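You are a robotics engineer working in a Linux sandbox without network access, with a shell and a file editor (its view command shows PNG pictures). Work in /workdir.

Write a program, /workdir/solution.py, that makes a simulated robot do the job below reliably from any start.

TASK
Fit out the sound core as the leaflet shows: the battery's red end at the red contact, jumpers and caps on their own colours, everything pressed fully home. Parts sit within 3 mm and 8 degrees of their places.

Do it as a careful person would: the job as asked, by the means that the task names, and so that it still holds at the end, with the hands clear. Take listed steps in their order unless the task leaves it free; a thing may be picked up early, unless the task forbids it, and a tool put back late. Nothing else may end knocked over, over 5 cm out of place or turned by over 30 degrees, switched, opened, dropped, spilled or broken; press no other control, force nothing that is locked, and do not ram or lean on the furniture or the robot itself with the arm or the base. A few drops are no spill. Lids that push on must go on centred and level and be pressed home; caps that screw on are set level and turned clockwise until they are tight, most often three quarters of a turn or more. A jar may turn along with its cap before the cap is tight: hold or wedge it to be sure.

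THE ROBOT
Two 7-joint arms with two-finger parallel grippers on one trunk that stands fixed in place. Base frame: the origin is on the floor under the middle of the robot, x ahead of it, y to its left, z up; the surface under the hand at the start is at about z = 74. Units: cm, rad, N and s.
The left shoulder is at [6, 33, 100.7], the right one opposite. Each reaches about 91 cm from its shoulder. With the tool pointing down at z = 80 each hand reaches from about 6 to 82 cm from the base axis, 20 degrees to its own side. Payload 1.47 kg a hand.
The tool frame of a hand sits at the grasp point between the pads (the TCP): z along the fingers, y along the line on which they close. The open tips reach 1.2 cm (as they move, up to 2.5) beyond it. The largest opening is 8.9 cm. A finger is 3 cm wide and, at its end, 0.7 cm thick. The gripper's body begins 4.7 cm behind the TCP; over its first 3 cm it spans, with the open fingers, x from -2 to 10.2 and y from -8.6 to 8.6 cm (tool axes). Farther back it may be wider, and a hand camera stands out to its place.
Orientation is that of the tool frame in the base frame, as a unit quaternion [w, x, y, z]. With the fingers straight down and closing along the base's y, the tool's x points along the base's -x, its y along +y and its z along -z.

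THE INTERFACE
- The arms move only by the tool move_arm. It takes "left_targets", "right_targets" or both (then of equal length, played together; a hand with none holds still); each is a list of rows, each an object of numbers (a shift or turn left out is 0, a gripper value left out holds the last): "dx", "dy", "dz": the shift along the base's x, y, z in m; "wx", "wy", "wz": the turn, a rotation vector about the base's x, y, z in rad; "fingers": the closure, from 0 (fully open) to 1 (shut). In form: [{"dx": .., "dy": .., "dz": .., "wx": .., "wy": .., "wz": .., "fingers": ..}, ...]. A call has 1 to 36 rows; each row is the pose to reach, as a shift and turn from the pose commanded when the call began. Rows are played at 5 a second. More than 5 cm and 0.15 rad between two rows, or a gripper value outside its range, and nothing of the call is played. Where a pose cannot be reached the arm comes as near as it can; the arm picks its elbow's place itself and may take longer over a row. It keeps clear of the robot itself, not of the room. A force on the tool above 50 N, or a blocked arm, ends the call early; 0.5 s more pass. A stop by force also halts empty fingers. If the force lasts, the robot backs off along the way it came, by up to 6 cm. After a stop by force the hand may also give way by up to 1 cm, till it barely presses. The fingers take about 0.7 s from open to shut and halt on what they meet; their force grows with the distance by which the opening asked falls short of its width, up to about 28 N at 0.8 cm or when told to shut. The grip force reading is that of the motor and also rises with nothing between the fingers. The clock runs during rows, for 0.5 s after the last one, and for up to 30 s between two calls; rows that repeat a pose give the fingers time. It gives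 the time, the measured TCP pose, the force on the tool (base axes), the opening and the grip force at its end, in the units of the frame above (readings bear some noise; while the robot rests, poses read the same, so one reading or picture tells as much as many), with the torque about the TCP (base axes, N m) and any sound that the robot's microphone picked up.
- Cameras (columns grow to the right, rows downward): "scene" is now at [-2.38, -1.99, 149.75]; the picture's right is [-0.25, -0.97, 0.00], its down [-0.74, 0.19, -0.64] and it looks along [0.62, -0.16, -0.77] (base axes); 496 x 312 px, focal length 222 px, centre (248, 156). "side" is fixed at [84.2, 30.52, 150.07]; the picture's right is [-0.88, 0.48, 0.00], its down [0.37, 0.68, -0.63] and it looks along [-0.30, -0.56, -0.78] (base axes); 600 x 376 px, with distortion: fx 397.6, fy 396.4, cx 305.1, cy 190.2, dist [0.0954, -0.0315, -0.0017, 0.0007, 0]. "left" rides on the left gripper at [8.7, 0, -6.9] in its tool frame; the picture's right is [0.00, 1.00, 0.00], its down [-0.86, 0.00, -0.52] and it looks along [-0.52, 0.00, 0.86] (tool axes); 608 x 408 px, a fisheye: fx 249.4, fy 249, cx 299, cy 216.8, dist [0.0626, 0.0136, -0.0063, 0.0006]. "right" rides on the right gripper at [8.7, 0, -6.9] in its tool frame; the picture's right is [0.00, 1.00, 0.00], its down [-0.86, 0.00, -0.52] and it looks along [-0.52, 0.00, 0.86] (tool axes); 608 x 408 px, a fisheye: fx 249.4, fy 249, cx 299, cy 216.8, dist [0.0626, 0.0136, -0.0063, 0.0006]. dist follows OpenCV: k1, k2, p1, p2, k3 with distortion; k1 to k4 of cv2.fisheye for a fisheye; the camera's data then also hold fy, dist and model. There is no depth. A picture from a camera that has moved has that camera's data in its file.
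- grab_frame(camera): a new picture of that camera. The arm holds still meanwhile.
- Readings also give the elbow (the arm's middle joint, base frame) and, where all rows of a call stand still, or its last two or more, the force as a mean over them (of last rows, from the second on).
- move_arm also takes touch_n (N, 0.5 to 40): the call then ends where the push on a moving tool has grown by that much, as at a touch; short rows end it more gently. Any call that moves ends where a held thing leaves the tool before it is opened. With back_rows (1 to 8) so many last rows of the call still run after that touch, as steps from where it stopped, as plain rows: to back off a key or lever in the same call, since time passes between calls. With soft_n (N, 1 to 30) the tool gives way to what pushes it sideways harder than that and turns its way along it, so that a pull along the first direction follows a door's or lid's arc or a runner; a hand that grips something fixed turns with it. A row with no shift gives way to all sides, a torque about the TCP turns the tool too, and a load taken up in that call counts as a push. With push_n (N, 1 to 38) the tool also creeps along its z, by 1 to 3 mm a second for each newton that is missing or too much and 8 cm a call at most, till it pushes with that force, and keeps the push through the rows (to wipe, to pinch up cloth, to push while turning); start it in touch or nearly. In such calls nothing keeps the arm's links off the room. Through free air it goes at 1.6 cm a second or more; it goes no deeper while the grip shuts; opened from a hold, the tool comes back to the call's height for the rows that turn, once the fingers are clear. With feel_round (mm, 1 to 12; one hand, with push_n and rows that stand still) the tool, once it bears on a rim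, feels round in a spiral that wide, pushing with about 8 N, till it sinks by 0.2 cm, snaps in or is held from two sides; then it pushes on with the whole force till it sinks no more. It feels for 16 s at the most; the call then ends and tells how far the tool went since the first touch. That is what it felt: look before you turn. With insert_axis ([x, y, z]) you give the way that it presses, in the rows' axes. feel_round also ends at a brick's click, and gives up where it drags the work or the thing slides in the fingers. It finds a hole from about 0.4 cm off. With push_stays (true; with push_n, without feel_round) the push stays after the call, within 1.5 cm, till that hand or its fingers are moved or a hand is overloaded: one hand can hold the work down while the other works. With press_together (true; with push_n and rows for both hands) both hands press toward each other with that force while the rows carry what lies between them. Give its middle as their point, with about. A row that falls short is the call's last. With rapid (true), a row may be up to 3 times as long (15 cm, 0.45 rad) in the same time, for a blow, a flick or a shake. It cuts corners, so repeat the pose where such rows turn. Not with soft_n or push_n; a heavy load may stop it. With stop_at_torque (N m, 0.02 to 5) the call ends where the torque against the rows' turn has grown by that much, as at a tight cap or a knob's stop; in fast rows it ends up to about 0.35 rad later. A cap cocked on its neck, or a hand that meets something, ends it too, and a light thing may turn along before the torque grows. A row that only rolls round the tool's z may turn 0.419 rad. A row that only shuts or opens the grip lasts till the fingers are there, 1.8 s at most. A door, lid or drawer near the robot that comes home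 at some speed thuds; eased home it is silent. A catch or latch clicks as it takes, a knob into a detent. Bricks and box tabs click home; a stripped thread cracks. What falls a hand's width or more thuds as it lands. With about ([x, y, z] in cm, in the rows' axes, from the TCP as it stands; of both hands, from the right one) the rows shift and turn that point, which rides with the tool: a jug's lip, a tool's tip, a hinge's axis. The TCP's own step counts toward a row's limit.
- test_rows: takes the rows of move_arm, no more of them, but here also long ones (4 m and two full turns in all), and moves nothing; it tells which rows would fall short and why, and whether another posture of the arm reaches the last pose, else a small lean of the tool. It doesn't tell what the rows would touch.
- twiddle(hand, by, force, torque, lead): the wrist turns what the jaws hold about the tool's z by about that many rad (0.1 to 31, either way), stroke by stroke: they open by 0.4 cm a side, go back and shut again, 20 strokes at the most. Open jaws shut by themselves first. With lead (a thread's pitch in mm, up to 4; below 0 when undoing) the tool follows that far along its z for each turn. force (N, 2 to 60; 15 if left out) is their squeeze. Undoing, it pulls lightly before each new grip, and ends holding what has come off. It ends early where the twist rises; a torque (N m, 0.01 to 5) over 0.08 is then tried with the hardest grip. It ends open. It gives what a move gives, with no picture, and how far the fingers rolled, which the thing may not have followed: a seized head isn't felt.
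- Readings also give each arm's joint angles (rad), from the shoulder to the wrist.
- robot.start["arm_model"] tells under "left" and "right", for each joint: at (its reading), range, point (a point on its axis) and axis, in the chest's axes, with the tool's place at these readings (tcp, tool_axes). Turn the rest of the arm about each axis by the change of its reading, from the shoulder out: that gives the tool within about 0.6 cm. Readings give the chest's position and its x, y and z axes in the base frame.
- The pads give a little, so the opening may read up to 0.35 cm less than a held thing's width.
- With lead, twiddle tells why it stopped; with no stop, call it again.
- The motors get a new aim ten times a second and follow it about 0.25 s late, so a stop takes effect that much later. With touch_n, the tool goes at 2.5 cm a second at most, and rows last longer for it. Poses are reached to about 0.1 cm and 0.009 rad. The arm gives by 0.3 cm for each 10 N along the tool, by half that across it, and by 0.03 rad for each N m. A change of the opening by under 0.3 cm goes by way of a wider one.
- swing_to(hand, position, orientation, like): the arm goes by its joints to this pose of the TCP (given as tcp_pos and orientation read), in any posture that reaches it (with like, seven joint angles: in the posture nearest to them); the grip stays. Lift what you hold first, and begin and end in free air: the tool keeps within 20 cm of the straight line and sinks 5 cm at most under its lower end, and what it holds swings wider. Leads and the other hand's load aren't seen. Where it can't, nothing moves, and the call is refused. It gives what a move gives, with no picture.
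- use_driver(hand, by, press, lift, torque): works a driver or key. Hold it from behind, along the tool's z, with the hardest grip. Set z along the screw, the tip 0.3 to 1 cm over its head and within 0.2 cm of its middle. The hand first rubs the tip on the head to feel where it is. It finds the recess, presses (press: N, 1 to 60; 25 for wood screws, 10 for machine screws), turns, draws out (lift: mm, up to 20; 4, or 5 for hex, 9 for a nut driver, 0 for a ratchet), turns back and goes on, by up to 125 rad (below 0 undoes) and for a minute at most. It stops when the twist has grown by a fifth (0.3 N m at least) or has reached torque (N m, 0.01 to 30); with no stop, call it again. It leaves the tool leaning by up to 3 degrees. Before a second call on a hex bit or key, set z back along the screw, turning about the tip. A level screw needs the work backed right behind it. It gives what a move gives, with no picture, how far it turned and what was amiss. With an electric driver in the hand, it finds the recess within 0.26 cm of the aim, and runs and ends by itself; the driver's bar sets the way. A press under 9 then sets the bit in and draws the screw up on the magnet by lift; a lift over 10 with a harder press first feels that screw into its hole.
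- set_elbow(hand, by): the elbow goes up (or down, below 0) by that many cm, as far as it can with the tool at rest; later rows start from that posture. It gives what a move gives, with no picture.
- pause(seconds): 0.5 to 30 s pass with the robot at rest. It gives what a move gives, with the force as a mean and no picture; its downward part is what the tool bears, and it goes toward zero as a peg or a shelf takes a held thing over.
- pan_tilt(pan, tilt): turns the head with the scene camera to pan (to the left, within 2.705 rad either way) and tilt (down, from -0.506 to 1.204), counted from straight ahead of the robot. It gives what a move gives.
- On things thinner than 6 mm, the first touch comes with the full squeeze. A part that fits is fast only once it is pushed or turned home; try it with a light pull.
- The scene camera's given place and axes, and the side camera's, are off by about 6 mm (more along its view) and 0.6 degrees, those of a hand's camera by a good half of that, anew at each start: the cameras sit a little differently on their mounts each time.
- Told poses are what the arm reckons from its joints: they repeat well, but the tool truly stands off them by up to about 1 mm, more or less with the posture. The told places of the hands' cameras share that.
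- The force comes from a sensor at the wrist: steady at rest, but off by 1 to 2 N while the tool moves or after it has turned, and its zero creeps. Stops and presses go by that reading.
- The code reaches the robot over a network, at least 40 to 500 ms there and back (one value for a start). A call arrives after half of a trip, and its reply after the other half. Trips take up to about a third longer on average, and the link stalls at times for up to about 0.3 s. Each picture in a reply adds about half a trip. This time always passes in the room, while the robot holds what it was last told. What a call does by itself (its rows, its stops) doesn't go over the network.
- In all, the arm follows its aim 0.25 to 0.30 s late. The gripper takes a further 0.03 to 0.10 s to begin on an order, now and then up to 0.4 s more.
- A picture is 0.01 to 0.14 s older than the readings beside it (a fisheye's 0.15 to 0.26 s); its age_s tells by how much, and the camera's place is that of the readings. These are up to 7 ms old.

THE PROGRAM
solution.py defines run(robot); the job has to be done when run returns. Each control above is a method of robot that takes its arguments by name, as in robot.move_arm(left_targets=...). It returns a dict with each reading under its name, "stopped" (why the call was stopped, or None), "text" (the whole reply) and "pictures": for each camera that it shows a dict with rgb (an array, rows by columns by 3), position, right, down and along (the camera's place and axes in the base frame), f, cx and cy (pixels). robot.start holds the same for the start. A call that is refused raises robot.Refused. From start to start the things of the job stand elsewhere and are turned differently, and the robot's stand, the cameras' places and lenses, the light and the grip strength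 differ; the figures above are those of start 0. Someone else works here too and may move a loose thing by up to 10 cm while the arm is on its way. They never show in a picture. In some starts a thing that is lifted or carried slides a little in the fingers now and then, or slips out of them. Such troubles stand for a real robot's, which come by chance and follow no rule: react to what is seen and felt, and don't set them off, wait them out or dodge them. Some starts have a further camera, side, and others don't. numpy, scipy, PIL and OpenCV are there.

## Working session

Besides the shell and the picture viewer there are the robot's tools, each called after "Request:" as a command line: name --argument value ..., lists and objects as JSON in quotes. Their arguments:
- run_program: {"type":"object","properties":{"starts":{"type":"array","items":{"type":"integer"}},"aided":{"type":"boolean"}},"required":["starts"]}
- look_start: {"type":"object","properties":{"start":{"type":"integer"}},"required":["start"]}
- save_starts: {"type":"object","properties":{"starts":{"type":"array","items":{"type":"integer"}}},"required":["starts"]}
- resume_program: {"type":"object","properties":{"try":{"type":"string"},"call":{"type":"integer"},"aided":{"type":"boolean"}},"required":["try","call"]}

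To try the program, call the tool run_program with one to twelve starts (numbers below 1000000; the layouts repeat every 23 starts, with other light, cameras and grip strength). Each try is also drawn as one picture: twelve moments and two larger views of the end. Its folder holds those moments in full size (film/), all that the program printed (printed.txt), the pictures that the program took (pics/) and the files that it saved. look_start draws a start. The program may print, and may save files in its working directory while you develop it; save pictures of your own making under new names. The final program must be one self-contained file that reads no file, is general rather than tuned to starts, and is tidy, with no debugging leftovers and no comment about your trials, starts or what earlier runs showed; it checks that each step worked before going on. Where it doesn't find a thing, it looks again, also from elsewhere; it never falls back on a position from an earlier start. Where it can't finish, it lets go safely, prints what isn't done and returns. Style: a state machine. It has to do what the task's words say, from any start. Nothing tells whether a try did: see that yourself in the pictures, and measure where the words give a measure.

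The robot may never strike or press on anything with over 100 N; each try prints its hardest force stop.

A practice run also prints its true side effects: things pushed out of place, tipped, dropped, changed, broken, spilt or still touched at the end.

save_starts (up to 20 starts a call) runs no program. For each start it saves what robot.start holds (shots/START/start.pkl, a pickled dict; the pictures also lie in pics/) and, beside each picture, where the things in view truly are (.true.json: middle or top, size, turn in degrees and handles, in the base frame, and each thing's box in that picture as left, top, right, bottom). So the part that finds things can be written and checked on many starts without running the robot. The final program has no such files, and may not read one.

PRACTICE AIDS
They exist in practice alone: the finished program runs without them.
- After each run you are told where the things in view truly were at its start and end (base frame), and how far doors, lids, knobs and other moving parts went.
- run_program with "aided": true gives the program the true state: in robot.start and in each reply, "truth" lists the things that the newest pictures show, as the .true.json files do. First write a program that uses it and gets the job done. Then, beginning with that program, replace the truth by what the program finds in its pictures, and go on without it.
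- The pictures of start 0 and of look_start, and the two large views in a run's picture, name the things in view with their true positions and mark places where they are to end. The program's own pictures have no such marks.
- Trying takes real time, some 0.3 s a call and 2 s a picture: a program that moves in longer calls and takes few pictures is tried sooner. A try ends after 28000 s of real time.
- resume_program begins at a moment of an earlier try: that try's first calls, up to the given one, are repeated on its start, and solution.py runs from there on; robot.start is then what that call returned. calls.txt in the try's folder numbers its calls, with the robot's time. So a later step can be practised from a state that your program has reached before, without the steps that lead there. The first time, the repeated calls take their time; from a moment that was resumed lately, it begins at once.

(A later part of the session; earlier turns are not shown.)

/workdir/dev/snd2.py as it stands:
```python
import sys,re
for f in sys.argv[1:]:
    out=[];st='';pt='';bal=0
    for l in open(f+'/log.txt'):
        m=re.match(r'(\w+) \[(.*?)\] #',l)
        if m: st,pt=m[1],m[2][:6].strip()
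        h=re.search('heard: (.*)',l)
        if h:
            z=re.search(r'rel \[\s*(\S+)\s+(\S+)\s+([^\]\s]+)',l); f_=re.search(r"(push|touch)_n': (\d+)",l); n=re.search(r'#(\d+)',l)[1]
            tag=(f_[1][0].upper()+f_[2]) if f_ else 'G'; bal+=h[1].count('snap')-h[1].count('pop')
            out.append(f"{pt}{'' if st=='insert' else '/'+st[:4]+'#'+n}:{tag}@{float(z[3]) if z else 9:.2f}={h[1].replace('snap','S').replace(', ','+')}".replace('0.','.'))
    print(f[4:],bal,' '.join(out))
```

Request:
run_program --starts '[57,61,24,25,28,29,32,37,39,40,42,43]' --aided false

```text
start 57: the program ran to its end; ended at 1081 s after 441 calls; force stops 0; side effects: none; picture: runs/029_start57/film.png
truly, at the start (base frame, cm): speaker middle [71.9, -3.8, 76.4], turned -98.0 degrees; lens block middle [71.3, -42.5, 76.4], turned 2.0 degrees; copper light module middle [53.9, -18.3, 76.3], turned 8.0 degrees; purple crystal middle [43.6, -25.4, 75.3], turned 7.0 degrees; crystal cage middle [75.8, -13.9, 75.4], turned 90.0 degrees; green battery middle [60.7, 18.3, 76.0], turned 154.0 degrees; battery clip middle [50.7, -11.6, 76.2], turned -28.0 degrees; battery clip middle [49.2, 25.8, 75.4], turned 48.0 degrees; sound card middle [75.9, 15.0, 74.9], turned -149.0 degrees; red jumper middle [72.5, 21.6, 76.1], turned 17.0 degrees; white jumper middle [75.1, 6.0, 74.6], turned 116.0 degrees; cutoff pin middle [76.2, -40.0, 75.0], turned -17.0 degrees; switch block middle [57.3, 9.7, 76.2], turned -170.0 degrees; orange button cap middle [58.6, -27.9, 75.7], turned -81.0 degrees; blue button cap middle [66.1, -40.5, 75.7], turned -106.0 degrees; core spine middle [60.8, -10.2, 76.2], turned -90.0 degrees
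truly, at the end (base frame, cm): speaker middle [60.8, 3.7, 77.0], turned -90.0 degrees; lens block middle [61.0, -24.3, 77.0], turned 90.0 degrees; copper light module middle [61.0, -22.0, 76.9], turned 90.0 degrees; purple crystal middle [60.9, -18.8, 77.0], turned -27.0 degrees; crystal cage middle [60.9, -18.7, 77.7], turned -150.0 degrees; green battery middle [60.8, -0.9, 76.6], turned -90.0 degrees; battery clip middle [60.8, -2.8, 76.8], turned -90.0 degrees; battery clip middle [60.8, 1.0, 76.8], turned 91.0 degrees; sound card middle [60.9, -7.5, 76.7], turned -89.0 degrees; red jumper middle [60.8, -6.1, 78.0], turned 90.0 degrees; white jumper middle [60.9, -8.9, 78.0], turned -89.0 degrees; cutoff pin middle [60.9, -11.3, 77.1], turned -138.0 degrees; switch block middle [60.9, -14.7, 76.9], turned -90.0 degrees; orange button cap middle [60.9, -13.6, 77.9], turned -53.0 degrees; blue button cap middle [60.9, -15.8, 77.9], turned -13.0 degrees
Mishap: the white jumper did not go in.

start 61: the program ran to its end; ended at 942 s after 413 calls; force stops 0; side effects: none; picture: runs/029_start61/film.png
truly, at the start (base frame, cm): speaker middle [55.5, -2.6, 76.4], turned -29.0 degrees; lens block middle [61.2, -10.1, 76.4], turned 149.0 degrees; copper light module middle [56.0, -19.9, 76.3], turned -106.0 degrees; purple crystal middle [62.1, -26.7, 76.4], turned -123.0 degrees; crystal cage middle [80.7, -14.6, 75.4], turned -89.0 degrees; green battery middle [50.4, 28.6, 74.9], turned -142.0 degrees; battery clip middle [50.1, -1.0, 75.1], turned -143.0 degrees; battery clip middle [65.6, 13.1, 76.2], turned -86.0 degrees; sound card middle [75.9, 31.2, 75.5], turned 99.0 degrees; red jumper middle [70.7, 21.8, 76.1], turned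 -128.0 degrees; white jumper middle [70.4, 14.2, 76.1], turned -95.0 degrees; cutoff pin middle [54.7, 2.4, 76.1], turned 147.0 degrees; switch block middle [79.2, -6.9, 75.6], turned 90.0 degrees; orange button cap middle [51.8, -32.7, 74.6], turned 126.0 degrees; blue button cap middle [64.7, -34.3, 75.7], turned 23.0 degrees; core spine middle [65.8, -5.2, 76.2], turned -90.0 degrees
truly, at the end (base frame, cm): speaker middle [65.9, 8.6, 77.0], turned -89.0 degrees; lens block middle [65.8, -19.4, 77.0], turned -90.0 degrees; copper light module middle [65.8, -17.1, 76.9], turned 90.0 degrees; purple crystal middle [65.8, -13.8, 77.0], turned -30.0 degrees; crystal cage middle [65.8, -13.8, 77.7], turned -73.0 degrees; green battery middle [65.8, 4.0, 76.6], turned -90.0 degrees; battery clip middle [65.8, 2.1, 76.8], turned 90.0 degrees; battery clip middle [65.8, 5.9, 76.8], turned -91.0 degrees; sound card middle [65.8, -2.6, 76.7], turned -91.0 degrees; red jumper middle [65.8, -1.2, 78.0], turned -90.0 degrees; white jumper middle [65.8, -4.0, 78.0], turned -90.0 degrees; cutoff pin middle [65.8, -6.4, 77.1], turned 164.0 degrees; switch block middle [65.8, -9.8, 76.9], turned -90.0 degrees; orange button cap middle [65.8, -8.7, 77.9], turned -145.0 degrees; blue button cap middle [65.8, -10.9, 77.9], turned 112.0 degrees
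Mishap: the right hand did not get to its goal (stopped in row 8 (right hand): the held thing left the tool).
Mishap: the light module has slid in the fingers.

start 24: the program ran to its end; ended at 830 s after 376 calls; force stops 0; side effects: none; picture: runs/029_start24/film.png
truly, at the start (base frame, cm): speaker middle [62.0, 26.3, 75.3], turned -175.0 degrees; lens block middle [53.0, -27.1, 76.4], turned -141.0 degrees; copper light module middle [67.2, -47.0, 75.2], turned 149.0 degrees; purple crystal middle [74.4, -30.6, 75.3], turned -128.0 degrees; crystal cage middle [66.7, -34.1, 77.0], turned -134.0 degrees; green battery middle [61.1, 14.5, 76.0], turned -151.0 degrees; battery clip middle [70.3, -1.4, 76.2], turned 167.0 degrees; battery clip middle [74.3, 26.0, 75.4], turned 142.0 degrees; sound card middle [48.2, -15.5, 75.9], turned -20.0 degrees; red jumper middle [76.0, 9.6, 74.6], turned -21.0 degrees; white jumper middle [68.1, 8.5, 76.1], turned 105.0 degrees; cutoff pin middle [54.7, -2.1, 76.1], turned 96.0 degrees; switch block middle [45.8, -44.0, 75.1], turned 15.0 degrees; orange button cap middle [46.8, -33.7, 74.6], turned 24.0 degrees; blue button cap middle [57.9, -42.4, 75.7], turned -109.0 degrees; core spine middle [60.8, -10.2, 76.2], turned -90.0 degrees
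truly, at the end (base frame, cm): speaker middle [60.9, 3.6, 77.0], turned -90.0 degrees; lens block middle [60.9, -24.3, 77.0], turned -90.0 degrees; copper light module middle [60.9, -22.0, 76.9], turned -90.0 degrees; purple crystal middle [60.9, -18.7, 77.0], turned 150.0 degrees; crystal cage middle [60.9, -18.8, 77.7], turned -31.0 degrees; green battery middle [60.9, -1.0, 76.6], turned -90.0 degrees; battery clip middle [60.9, 0.9, 76.8], turned -90.0 degrees; battery clip middle [60.9, -2.9, 76.8], turned -90.0 degrees; sound card middle [60.9, -7.6, 76.7], turned -90.0 degrees; red jumper middle [60.9, -6.2, 78.0], turned -91.0 degrees; white jumper middle [60.9, -9.0, 78.0], turned 90.0 degrees; cutoff pin middle [60.9, -11.4, 77.1], turned -26.0 degrees; switch block middle [60.9, -14.8, 76.9], turned -90.0 degrees; orange button cap middle [60.9, -13.7, 77.9], turned 114.0 degrees; blue button cap middle [60.9, -15.9, 77.9], turned -4.0 degrees

start 25: the program ran to its end; ended at 782 s after 410 calls; force stops 0; side effects: none; picture: runs/029_start25/film.png
truly, at the start (base frame, cm): speaker middle [57.0, 23.3, 76.4], turned 4.0 degrees; lens block middle [66.5, -40.4, 75.3], turned 82.0 degrees; copper light module middle [65.6, -4.6, 76.3], turned -141.0 degrees; purple crystal middle [50.3, -6.3, 76.4], turned 176.0 degrees; crystal cage middle [56.9, -30.5, 77.0], turned 148.0 degrees; green battery middle [50.1, 14.9, 76.0], turned 82.0 degrees; battery clip middle [45.2, 5.0, 75.1], turned 49.0 degrees; battery clip middle [67.5, 23.7, 76.2], turned -14.0 degrees; sound card middle [52.6, -23.3, 76.0], turned -178.0 degrees; red jumper middle [69.4, 5.1, 76.1], turned 117.0 degrees; white jumper middle [74.7, 0.8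, 75.0], turned -176.0 degrees; cutoff pin middle [61.8, 20.8, 76.1], turned -70.0 degrees; switch block middle [73.7, 11.0, 75.9], turned -60.0 degrees; orange button cap middle [66.1, -24.5, 75.7], turned 58.0 degrees; blue button cap middle [64.1, -30.0, 75.7], turned -51.0 degrees; core spine middle [60.8, -5.2, 76.2], turned -90.0 degrees
truly, at the end (base frame, cm): speaker middle [60.9, 8.6, 77.0], turned -90.0 degrees; lens block middle [60.8, -19.4, 77.0], turned 90.0 degrees; copper light module middle [60.9, -17.1, 76.9], turned -90.0 degrees; purple crystal middle [60.9, -13.8, 77.0], turned -150.0 degrees; crystal cage middle [60.8, -13.8, 77.7], turned -151.0 degrees; green battery middle [60.8, 4.0, 76.6], turned -90.0 degrees; battery clip middle [60.8, 2.1, 76.8], turned 90.0 degrees; battery clip middle [60.8, 5.9, 76.8], turned -91.0 degrees; sound card middle [60.8, -2.6, 76.7], turned -90.0 degrees; red jumper middle [60.8, -1.2, 78.0], turned 91.0 degrees; white jumper middle [60.8, -4.0, 78.0], turned 90.0 degrees; cutoff pin middle [60.8, -6.4, 77.0], turned -76.0 degrees; switch block middle [60.8, -9.8, 76.9], turned -90.0 degrees; orange button cap middle [60.8, -8.7, 77.9], turned -175.0 degrees; blue button cap middle [60.9, -10.9, 77.9], turned 40.0 degrees
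Mishap: the left hand did not get to its goal (out of reach).
Mishap: the left hand did not get to its goal (out of reach).
Mishap: the fingers did not get hold of the orange cap.

start 28: the program ran to its end; ended at 794 s after 363 calls; force stops 0; side effects: none; picture: runs/029_start28/film.png
truly, at the start (base frame, cm): speaker middle [69.6, 12.4, 76.4], turned 158.0 degrees; lens block middle [50.9, -30.6, 75.3], turned 54.0 degrees; copper light module middle [49.0, -43.5, 75.2], turned -100.0 degrees; purple crystal middle [53.9, -20.5, 76.4], turned 52.0 degrees; crystal cage middle [67.0, -37.6, 77.0], turned 7.0 degrees; green battery middle [64.3, 4.7, 76.0], turned 125.0 degrees; battery clip middle [73.4, 23.3, 75.1], turned 82.0 degrees; battery clip middle [50.4, -8.0, 75.1], turned -26.0 degrees; sound card middle [77.3, -16.2, 76.0], turned 12.0 degrees; red jumper middle [69.8, 22.0, 74.6], turned -91.0 degrees; white jumper middle [70.5, 0.0, 76.1], turned -167.0 degrees; cutoff pin middle [77.1, 2.9, 76.1], turned 153.0 degrees; switch block middle [55.8, -4.2, 76.2], turned -72.0 degrees; orange button cap middle [55.9, -36.9, 75.7], turned 59.0 degrees; blue button cap middle [61.5, -38.7, 75.7], turned 155.0 degrees; core spine middle [65.8, -15.2, 76.2], turned -90.0 degrees
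truly, at the end (base frame, cm): speaker middle [65.8, -1.4, 77.0], turned 90.0 degrees; lens block middle [65.9, -29.4, 77.0], turned 90.0 degrees; copper light module middle [65.9, -27.1, 76.9], turned 90.0 degrees; purple crystal middle [65.9, -23.8, 77.0], turned 151.0 degrees; crystal cage middle [65.9, -23.8, 77.7], turned 88.0 degrees; green battery middle [65.8, -6.0, 76.7], turned -90.0 degrees; battery clip middle [65.8, -4.1, 76.8], turned 90.0 degrees; battery clip middle [65.8, -7.9, 76.8], turned 90.0 degrees; sound card middle [65.9, -12.6, 76.7], turned -90.0 degrees; red jumper middle [65.8, -11.2, 78.0], turned 91.0 degrees; white jumper middle [65.9, -14.0, 78.0], turned -90.0 degrees; cutoff pin middle [65.9, -16.4, 77.1], turned 6.0 degrees; switch block middle [65.9, -19.8, 76.9], turned -90.0 degrees; orange button cap middle [65.9, -18.7, 77.9], turned 151.0 degrees; blue button cap middle [65.9, -20.9, 77.9], turned -115.0 degrees
Mishap: the left hand did not get to its goal (stopped in row 2 (left hand): the held thing left the tool).
Mishap: the right hand did not get to its goal (stopped in row 1 (right hand): the held thing left the tool).

start 29: the program ran to its end; ended at 881 s after 365 calls; force stops 0; side effects: none; picture: runs/029_start29/film.png
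truly, at the start (base frame, cm): speaker middle [52.3, 2.0, 76.4], turned 76.0 degrees; lens block middle [49.6, -27.5, 76.4], turned -92.0 degrees; copper light module middle [71.3, -53.7, 75.2], turned 98.0 degrees; purple crystal middle [56.2, -14.2, 76.4], turned 6.0 degrees; crystal cage middle [75.9, -41.4, 75.4], turned 90.0 degrees; green battery middle [53.6, 14.5, 76.0], turned 178.0 degrees; battery clip middle [52.6, -10.6, 76.2], turned -107.0 degrees; battery clip middle [64.4, 15.5, 76.2], turned -54.0 degrees; sound card middle [46.5, 4.5, 74.9], turned 84.0 degrees; red jumper middle [67.2, 5.1, 76.1], turned 135.0 degrees; white jumper middle [74.2, -1.3, 75.0], turned -13.0 degrees; cutoff pin middle [53.9, -38.4, 76.1], turned -60.0 degrees; switch block middle [74.9, -45.0, 75.1], turned -60.0 degrees; orange button cap middle [49.8, -40.6, 75.7], turned 40.0 degrees; blue button cap middle [62.9, -47.1, 75.7], turned -157.0 degrees; core spine middle [60.8, -15.2, 76.2], turned -90.0 degrees
truly, at the end (base frame, cm): speaker middle [60.9, -1.5, 77.0], turned 90.0 degrees; lens block middle [60.9, -29.4, 77.0], turned -90.0 degrees; copper light module middle [60.9, -27.2, 76.9], turned -90.0 degrees; purple crystal middle [60.9, -23.9, 77.0], turned 89.0 degrees; crystal cage middle [60.9, -23.9, 77.7], turned 151.0 degrees; green battery middle [60.8, -6.1, 76.7], turned -90.0 degrees; battery clip middle [60.8, -8.0, 76.8], turned -90.0 degrees; battery clip middle [60.8, -4.2, 76.8], turned -90.0 degrees; sound card middle [60.9, -12.7, 76.7], turned -90.0 degrees; red jumper middle [60.9, -11.3, 78.0], turned 90.0 degrees; white jumper middle [60.9, -14.1, 78.0], turned -90.0 degrees; cutoff pin middle [60.9, -16.5, 77.0], turned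 123.0 degrees; switch block middle [60.9, -19.9, 76.9], turned -90.0 degrees; orange button cap middle [60.9, -18.8, 77.9], turned 145.0 degrees; blue button cap middle [60.9, -21.0, 77.9], turned -51.0 degrees
Mishap: the fingers did not get hold of the battery.

start 32: the program ran to its end; ended at 750 s after 335 calls; force stops 0; side effects: none; picture: runs/029_start32/film.png
truly, at the start (base frame, cm): speaker middle [44.4, 24.6, 75.3], turned 51.0 degrees; lens block middle [46.1, -38.1, 75.3], turned 82.0 degrees; copper light module middle [75.3, -9.2, 75.2], turned 108.0 degrees; purple crystal middle [54.9, 4.8, 76.4], turned 155.0 degrees; crystal cage middle [49.5, -6.4, 77.0], turned 167.0 degrees; green battery middle [64.0, 24.3, 76.0], turned -12.0 degrees; battery clip middle [76.1, 27.5, 75.1], turned 42.0 degrees; battery clip middle [51.2, 11.5, 76.2], turned 100.0 degrees; sound card middle [59.1, 31.1, 75.2], turned -5.0 degrees; red jumper middle [67.5, 9.0, 76.1], turned -109.0 degrees; white jumper middle [66.6, -1.5, 76.1], turned 84.0 degrees; cutoff pin middle [65.6, 13.4, 76.1], turned -176.0 degrees; switch block middle [49.1, 2.6, 76.2], turned -37.0 degrees; orange button cap middle [55.9, -30.7, 75.7], turned 87.0 degrees; blue button cap middle [76.3, -35.7, 74.6], turned -2.0 degrees; core spine middle [60.8, -5.2, 76.2], turned -90.0 degrees
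truly, at the end (base frame, cm): speaker middle [60.8, 8.6, 77.0], turned 91.0 degrees; lens block middle [60.9, -19.4, 77.0], turned -90.0 degrees; copper light module middle [60.9, -17.1, 76.9], turned 90.0 degrees; purple crystal middle [60.9, -13.8, 77.0], turned -149.0 degrees; crystal cage middle [60.9, -13.8, 77.7], turned -150.0 degrees; green battery middle [60.8, 4.0, 76.7], turned -90.0 degrees; battery clip middle [60.8, 2.1, 76.8], turned -91.0 degrees; battery clip middle [60.8, 5.9, 76.8], turned 91.0 degrees; sound card middle [60.8, -2.6, 76.7], turned -90.0 degrees; red jumper middle [60.8, -1.2, 78.0], turned -90.0 degrees; white jumper middle [60.8, -4.0, 78.0], turned 91.0 degrees; cutoff pin middle [60.8, -6.4, 77.1], turned 52.0 degrees; switch block middle [60.9, -9.8, 76.9], turned -90.0 degrees; orange button cap middle [60.9, -8.7, 77.9], turned 175.0 degrees; blue button cap middle [60.9, -10.9, 77.9], turned 90.0 degrees

start 37: the program ran to its end; ended at 888 s after 400 calls; force stops 0; side effects: none; picture: runs/029_start37/film.png
truly, at the start (base frame, cm): speaker middle [50.7, 19.9, 76.4], turned -109.0 degrees; lens block middle [54.8, -21.8, 76.4], turned 53.0 degrees; copper light module middle [74.9, -18.6, 75.2], turned -113.0 degrees; purple crystal middle [71.1, -43.9, 76.4], turned 0.0 degrees; crystal cage middle [75.6, -35.7, 75.9], turned 28.0 degrees; green battery middle [69.8, 27.6, 74.9], turned -54.0 degrees; battery clip middle [75.0, 19.1, 75.3], turned -54.0 degrees; battery clip middle [77.5, 16.4, 75.1], turned 33.0 degrees; sound card middle [47.2, 5.9, 75.5], turned 103.0 degrees; red jumper middle [75.7, 8.8, 75.0], turned 114.0 degrees; white jumper middle [76.2, 2.9, 74.8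], turned -85.0 degrees; cutoff pin middle [52.7, -32.9, 76.1], turned -177.0 degrees; switch block middle [55.3, -0.6, 76.2], turned -57.0 degrees; orange button cap middle [49.8, -26.8, 75.7], turned 33.0 degrees; blue button cap middle [65.1, -37.9, 75.7], turned 67.0 degrees; core spine middle [60.8, -10.2, 76.2], turned -90.0 degrees
truly, at the end (base frame, cm): speaker middle [60.9, 3.6, 77.0], turned -90.0 degrees; lens block middle [60.9, -24.4, 77.0], turned 90.0 degrees; copper light module middle [60.9, -22.1, 76.9], turned 90.0 degrees; purple crystal middle [60.9, -18.8, 77.0], turned 88.0 degrees; crystal cage middle [60.9, -18.8, 77.7], turned 150.0 degrees; green battery middle [60.9, -1.0, 76.6], turned -89.0 degrees; battery clip middle [60.8, 0.9, 76.8], turned -91.0 degrees; battery clip middle [60.9, -2.9, 76.8], turned -91.0 degrees; sound card middle [60.9, -7.6, 76.7], turned -91.0 degrees; red jumper middle [60.9, -6.2, 78.0], turned 90.0 degrees; white jumper middle [60.8, -9.0, 78.0], turned -90.0 degrees; cutoff pin middle [60.9, -11.4, 77.1], turned -12.0 degrees; switch block middle [60.9, -14.8, 76.9], turned -91.0 degrees; orange button cap middle [60.9, -13.7, 77.9], turned 107.0 degrees; blue button cap middle [60.9, -15.9, 77.9], turned 158.0 degrees

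start 39: the program ran to its end; ended at 799 s after 389 calls; force stops 0; side effects: none; picture: runs/029_start39/film.png
truly, at the start (base frame, cm): speaker middle [45.7, 29.2, 75.3], turned 85.0 degrees; lens block middle [75.0, -34.1, 74.5], turned 114.0 degrees; copper light module middle [56.4, -38.2, 75.2], turned -57.0 degrees; purple crystal middle [63.2, -32.3, 76.4], turned -67.0 degrees; crystal cage middle [46.3, -36.2, 75.4], turned -53.0 degrees; green battery middle [47.6, 18.8, 74.9], turned 89.0 degrees; battery clip middle [44.5, 12.7, 75.1], turned -136.0 degrees; battery clip middle [53.5, -2.0, 76.2], turned 171.0 degrees; sound card middle [47.5, -14.3, 75.4], turned -89.0 degrees; red jumper middle [71.2, 23.9, 76.1], turned -47.0 degrees; white jumper middle [67.8, 9.3, 76.1], turned -10.0 degrees; cutoff pin middle [56.9, -30.7, 76.1], turned -131.0 degrees; switch block middle [65.9, -10.2, 76.2], turned 88.0 degrees; orange button cap middle [55.2, -19.1, 75.7], turned 28.0 degrees; blue button cap middle [47.8, -23.7, 74.6], turned 150.0 degrees; core spine middle [60.8, -0.2, 76.2], turned -90.0 degrees
truly, at the end (base frame, cm): speaker middle [60.8, 13.6, 77.0], turned 91.0 degrees; lens block middle [61.0, -14.3, 77.0], turned 91.0 degrees; copper light module middle [61.0, -12.1, 76.9], turned 91.0 degrees; purple crystal middle [60.9, -8.8, 77.0], turned 35.0 degrees; crystal cage middle [60.9, -8.8, 77.7], turned 33.0 degrees; green battery middle [60.8, 9.0, 76.6], turned -89.0 degrees; battery clip middle [60.8, 7.1, 76.8], turned -89.0 degrees; battery clip middle [60.8, 10.9, 76.8], turned 90.0 degrees; sound card middle [60.8, 2.4, 76.7], turned -89.0 degrees; red jumper middle [60.8, 3.8, 78.0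], turned -89.0 degrees; white jumper middle [60.9, 1.0, 78.0], turned -90.0 degrees; cutoff pin middle [60.9, -1.4, 77.0], turned -127.0 degrees; switch block middle [60.9, -4.8, 76.9], turned -89.0 degrees; orange button cap middle [60.9, -3.7, 77.9], turned 104.0 degrees; blue button cap middle [60.9, -5.9, 77.9], turned -150.0 degrees
Mishap: the white jumper has slid in the fingers.

start 40: the program ran to its end; ended at 915 s after 415 calls; force stops 0; side effects: none; picture: runs/029_start40/film.png
truly, at the start (base frame, cm): speaker middle [49.2, -2.1, 76.4], turned 124.0 degrees; lens block middle [56.9, -40.2, 76.4], turned -178.0 degrees; copper light module middle [63.9, -51.7, 75.2], turned -93.0 degrees; purple crystal middle [70.0, -47.7, 76.4], turned -177.0 degrees; crystal cage middle [76.2, -20.0, 75.4], turned -90.0 degrees; green battery middle [62.8, 14.5, 76.0], turned 110.0 degrees; battery clip middle [47.2, 4.3, 74.5], turned -164.0 degrees; battery clip middle [69.8, 4.8, 76.2], turned 110.0 degrees; sound card middle [43.6, -26.9, 74.9], turned -137.0 degrees; red jumper middle [67.4, 11.5, 76.1], turned -90.0 degrees; white jumper middle [68.7, -5.7, 76.1], turned -13.0 degrees; cutoff pin middle [58.5, 7.2, 76.1], turned 56.0 degrees; switch block middle [44.0, -7.2, 75.1], turned -148.0 degrees; orange button cap middle [52.3, -33.9, 75.7], turned 31.0 degrees; blue button cap middle [43.3, -43.2, 74.6], turned 135.0 degrees; core spine middle [60.8, -15.2, 76.2], turned -90.0 degrees
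truly, at the end (base frame, cm): speaker middle [60.8, -1.5, 77.0], turned 90.0 degrees; lens block middle [60.9, -29.4, 77.0], turned -90.0 degrees; copper light module middle [60.9, -27.2, 76.9], turned 90.0 degrees; purple crystal middle [60.9, -23.9, 77.0], turned -90.0 degrees; crystal cage middle [60.9, -23.8, 77.7], turned -133.0 degrees; green battery middle [60.8, -6.0, 76.6], turned -90.0 degrees; battery clip middle [60.8, -7.9, 76.8], turned 90.0 degrees; battery clip middle [60.8, -4.1, 76.8], turned 90.0 degrees; sound card middle [60.8, -12.6, 76.7], turned -90.0 degrees; red jumper middle [60.8, -11.2, 78.0], turned -90.0 degrees; white jumper middle [60.9, -14.0, 78.0], turned 90.0 degrees; cutoff pin middle [60.9, -16.4, 77.0], turned 13.0 degrees; switch block middle [60.9, -19.8, 76.9], turned -90.0 degrees; orange button cap middle [60.9, -18.7, 77.9], turned 124.0 degrees; blue button cap middle [60.9, -20.9, 77.9], turned -122.0 degrees

start 42: the program ran to its end; ended at 901 s after 391 calls; force stops 0; side effects: none; picture: runs/029_start42/film.png
truly, at the start (base frame, cm): speaker middle [63.5, 18.7, 75.3], turned -128.0 degrees; lens block middle [75.4, -24.8, 75.3], turned 95.0 degrees; copper light module middle [56.0, -59.4, 75.2], turned 171.0 degrees; purple crystal middle [44.6, -13.7, 75.3], turned 41.0 degrees; crystal cage middle [64.6, -57.1, 75.9], turned 20.0 degrees; green battery middle [69.7, -5.2, 76.0], turned -45.0 degrees; battery clip middle [45.2, 3.3, 75.1], turned 117.0 degrees; battery clip middle [53.3, 11.9, 76.2], turned -32.0 degrees; sound card middle [74.3, 12.9, 75.7], turned 41.0 degrees; red jumper middle [76.0, 5.8, 74.8], turned -117.0 degrees; white jumper middle [74.9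, -8.9, 75.0], turned -75.0 degrees; cutoff pin middle [45.6, -12.4, 75.0], turned -146.0 degrees; switch block middle [48.2, -24.3, 76.1], turned 31.0 degrees; orange button cap middle [56.3, -36.6, 75.7], turned -76.0 degrees; blue button cap middle [38.9, -33.9, 74.6], turned -107.0 degrees; core spine middle [60.8, -20.2, 76.2], turned -90.0 degrees
truly, at the end (base frame, cm): speaker middle [60.8, -6.4, 77.0], turned 90.0 degrees; lens block middle [60.9, -34.4, 77.0], turned 90.0 degrees; copper light module middle [60.9, -32.1, 76.9], turned -90.0 degrees; purple crystal middle [60.9, -28.8, 77.0], turned 90.0 degrees; crystal cage middle [60.9, -28.8, 77.7], turned -29.0 degrees; green battery middle [60.8, -11.0, 76.6], turned -89.0 degrees; battery clip middle [60.8, -12.9, 76.8], turned 90.0 degrees; battery clip middle [60.8, -9.1, 76.8], turned 91.0 degrees; sound card middle [60.8, -17.6, 76.7], turned -90.0 degrees; red jumper middle [60.8, -16.2, 78.0], turned -90.0 degrees; white jumper middle [60.8, -19.0, 78.0], turned -90.0 degrees; cutoff pin middle [60.9, -21.4, 77.1], turned -173.0 degrees; switch block middle [60.9, -24.8, 76.9], turned -90.0 degrees; orange button cap middle [60.9, -23.7, 77.9], turned 14.0 degrees; blue button cap middle [60.9, -25.9, 77.9], turned 57.0 degrees

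start 43: the program ran to its end; ended at 773 s after 361 calls; force stops 0; side effects: none; picture: runs/029_start43/film.png
truly, at the start (base frame, cm): speaker middle [65.1, 18.9, 76.4], turned -153.0 degrees; lens block middle [52.2, -6.5, 76.4], turned -122.0 degrees; copper light module middle [44.8, -8.4, 75.2], turned 76.0 degrees; purple crystal middle [49.2, 3.0, 76.4], turned -165.0 degrees; crystal cage middle [55.9, -37.1, 75.4], turned 180.0 degrees; green battery middle [51.8, 15.4, 76.0], turned -16.0 degrees; battery clip middle [50.7, 21.8, 76.2], turned 61.0 degrees; battery clip middle [66.3, 13.5, 76.2], turned -179.0 degrees; sound card middle [53.9, 0.7, 76.0], turned -134.0 degrees; red jumper middle [75.3, 21.0, 75.0], turned 118.0 degrees; white jumper middle [69.3, 10.8, 76.1], turned -119.0 degrees; cutoff pin middle [75.1, 6.5, 75.0], turned -173.0 degrees; switch block middle [68.6, -17.4, 76.2], turned -27.0 degrees; orange button cap middle [47.8, -29.6, 74.6], turned -138.0 degrees; blue button cap middle [62.5, -33.4, 75.7], turned -173.0 degrees; core spine middle [60.8, -0.2, 76.2], turned -90.0 degrees
truly, at the end (base frame, cm): speaker middle [60.8, 13.6, 77.0], turned 90.0 degrees; lens block middle [60.9, -14.3, 77.0], turned -90.0 degrees; copper light module middle [60.9, -12.1, 76.9], turned -90.0 degrees; purple crystal middle [60.9, -8.8, 77.0], turned -90.0 degrees; crystal cage middle [60.9, -8.8, 77.7], turned 149.0 degrees; green battery middle [60.8, 9.0, 76.7], turned -90.0 degrees; battery clip middle [60.8, 7.1, 76.8], turned -91.0 degrees; battery clip middle [60.8, 10.9, 76.8], turned 90.0 degrees; sound card middle [60.8, 2.4, 76.7], turned -90.0 degrees; red jumper middle [60.9, 3.8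, 78.0], turned 90.0 degrees; white jumper middle [60.8, 1.0, 78.0], turned 90.0 degrees; cutoff pin middle [60.9, -1.4, 77.2], turned 142.0 degrees; switch block middle [60.9, -4.8, 76.9], turned -90.0 degrees; orange button cap middle [60.9, -3.7, 77.9], turned -49.0 degrees; blue button cap middle [60.9, -5.9, 77.9], turned -83.0 degrees
Mishap: the fingers did not get hold of the light module.
```

```bash
cd /workdir; export OMP_NUM_THREADS=1 OPENBLAS_NUM_THREADS=1; wc -l src/*; cd runs; ls -d 029*; python ../dev/snd2.py 029*
```

```text
    86 src/10_base.py
   124 src/20_mesh.py
    97 src/25_models.py
    65 src/27_kinds.py
   138 src/30_view.py
   171 src/40_colour.py
    72 src/42_board.py
   116 src/44_search.py
   187 src/50_arm.py
   195 src/60_plan.py
   206 src/70_bench.py
   398 src/80_job.py
  1855 total
029_start24
029_start25
029_start28
029_start29
029_start32
029_start37
029_start39
029_start40
029_start42
029_start43
029_start57
029_start61
start24 11 batter:P13@-.03=S clip:T3@.10=S clip:T3@.05=S sound:T3@.07=S switch:P5@-.08=S red ju:T3@.10=S white:T3@.03=S cutoff:P9@.17=S orange:P11@.05=S+pop orange/rela#279:P4@-.10=S blue c:P11@.06=S cage:P5@.00=S
start25 11 batter:P13@-.07=S clip:P5@-.05=S clip:T3@.01=S sound:T3@.13=S switch:P5@-.11=S red ju:T3@.01=S white:T3@.04=S cutoff:P11@-.04=S orange:P11@.09=S+pop orange/rela#307:G@-.11=S blue c:P11@-.03=S+pop blue c/rela#334:P4@-.09=S cage:T3@-.05=S
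start28 11 batter:P13@.05=S clip:T3@.05=S clip:T3@.08=S sound:T3@.11=S switch:T3@.03=S red ju:T3@.04=S white:T3@.06=S cutoff:P9@-.03=S orange:P11@.09=S blue c:P11@.04=S cage:T3@-.01=S
start29 11 batter:P11@.04=S clip:T3@-.03=S clip:T3@.02=S sound:T3@.17=S switch:T3@-.06=S red ju:T3@.05=S white:T3@.07=S cutoff:P11@.00=S orange:P11@.03=S+pop orange/rela#246:P4@-.16=S blue c:P11@.06=S cage:P8@.08=S
start32 11 batter:P11@.11=S clip:P5@-.05=S clip:T3@.05=S sound:T3@.02=S switch:P5@-.03=S red ju:T3@.06=S white:T3@.00=S cutoff:P9@.04=S orange:P9@.09=S blue c:P9@.04=S cage:T3@.06=S
start37 11 batter:P13@-.10=S clip:T3@.08=S clip:T3@.01=S sound:P5@.07=S switch:T3@.04=S red ju:T3@-.00=S white:T3@.02=S cutoff:P11@-.07=S orange:P11@.07=S+pop orange/rela#301:G@-.09=S blue c:P11@.09=S cage:P5@.02=S
start39 11 batter:P13@.01=S clip:T3@.08=S clip:T3@.03=S sound:T3@.09=S switch:P5@-.09=S red ju:T3@.05=S white:T3@.07=S cutoff:P11@.00=S orange:P11@.05=S+pop orange/rela#261:G@-.08=S blue c:P11@-.00=S+pop blue c/rela#289:P4@-.00=S cage:T3@.03=S
start40 11 batter:P13@-.01=S clip:T3@.07=S clip:T3@.01=S sound:P5@.08=S switch:P5@-.06=S red ju:T3@.03=S white:T3@.09=S cutoff:P9@-.04=S orange:P9@.03=S blue c:P11@.07=S cage:P5@-.04=S
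start42 11 batter:P13@.09=S clip:T3@.00=S clip:T3@.07=S sound:P5@-.02=S switch:T3@-.02=S red ju:T3@.03=S white:T3@.13=S cutoff:P9@-.02=S orange:P11@.08=S blue c:P9@.07=S cage:T3@-.00=S
start43 11 batter:P11@.08=S clip:T3@.08=S clip:T3@.00=S sound:T3@.07=S switch:P5@-.10=S red ju:T3@.01=S white:T3@.13=S cutoff:P9@.12=S orange:P11@.04=S+pop orange/rela#224:P4@-.10=S blue c:P9@-.03=S cage:P5@-.13=S
start57 11 batter:P13@.02=S clip:T3@-.00=S clip:T3@.00=S sound:T3@.08=S switch:T3@-.01=S red ju:P5@.01=S white:T3@.21=S cutoff:P9@.16=S orange:P11@.10=S blue c:P11@.07=S cage:P5@.05=S
start61 11 batter:P13@-.02=S clip:T3@.05=S clip:T3@.03=S sound:P5@.03=S switch:P5@-.10=S red ju:T3@.07=S white:T3@.10=S cutoff:P9@.17=S orange:P11@.05=S+pop orange/rela#250:P4@-.08=S blue c:P11@.06=S cage:P8@-.11=S
```

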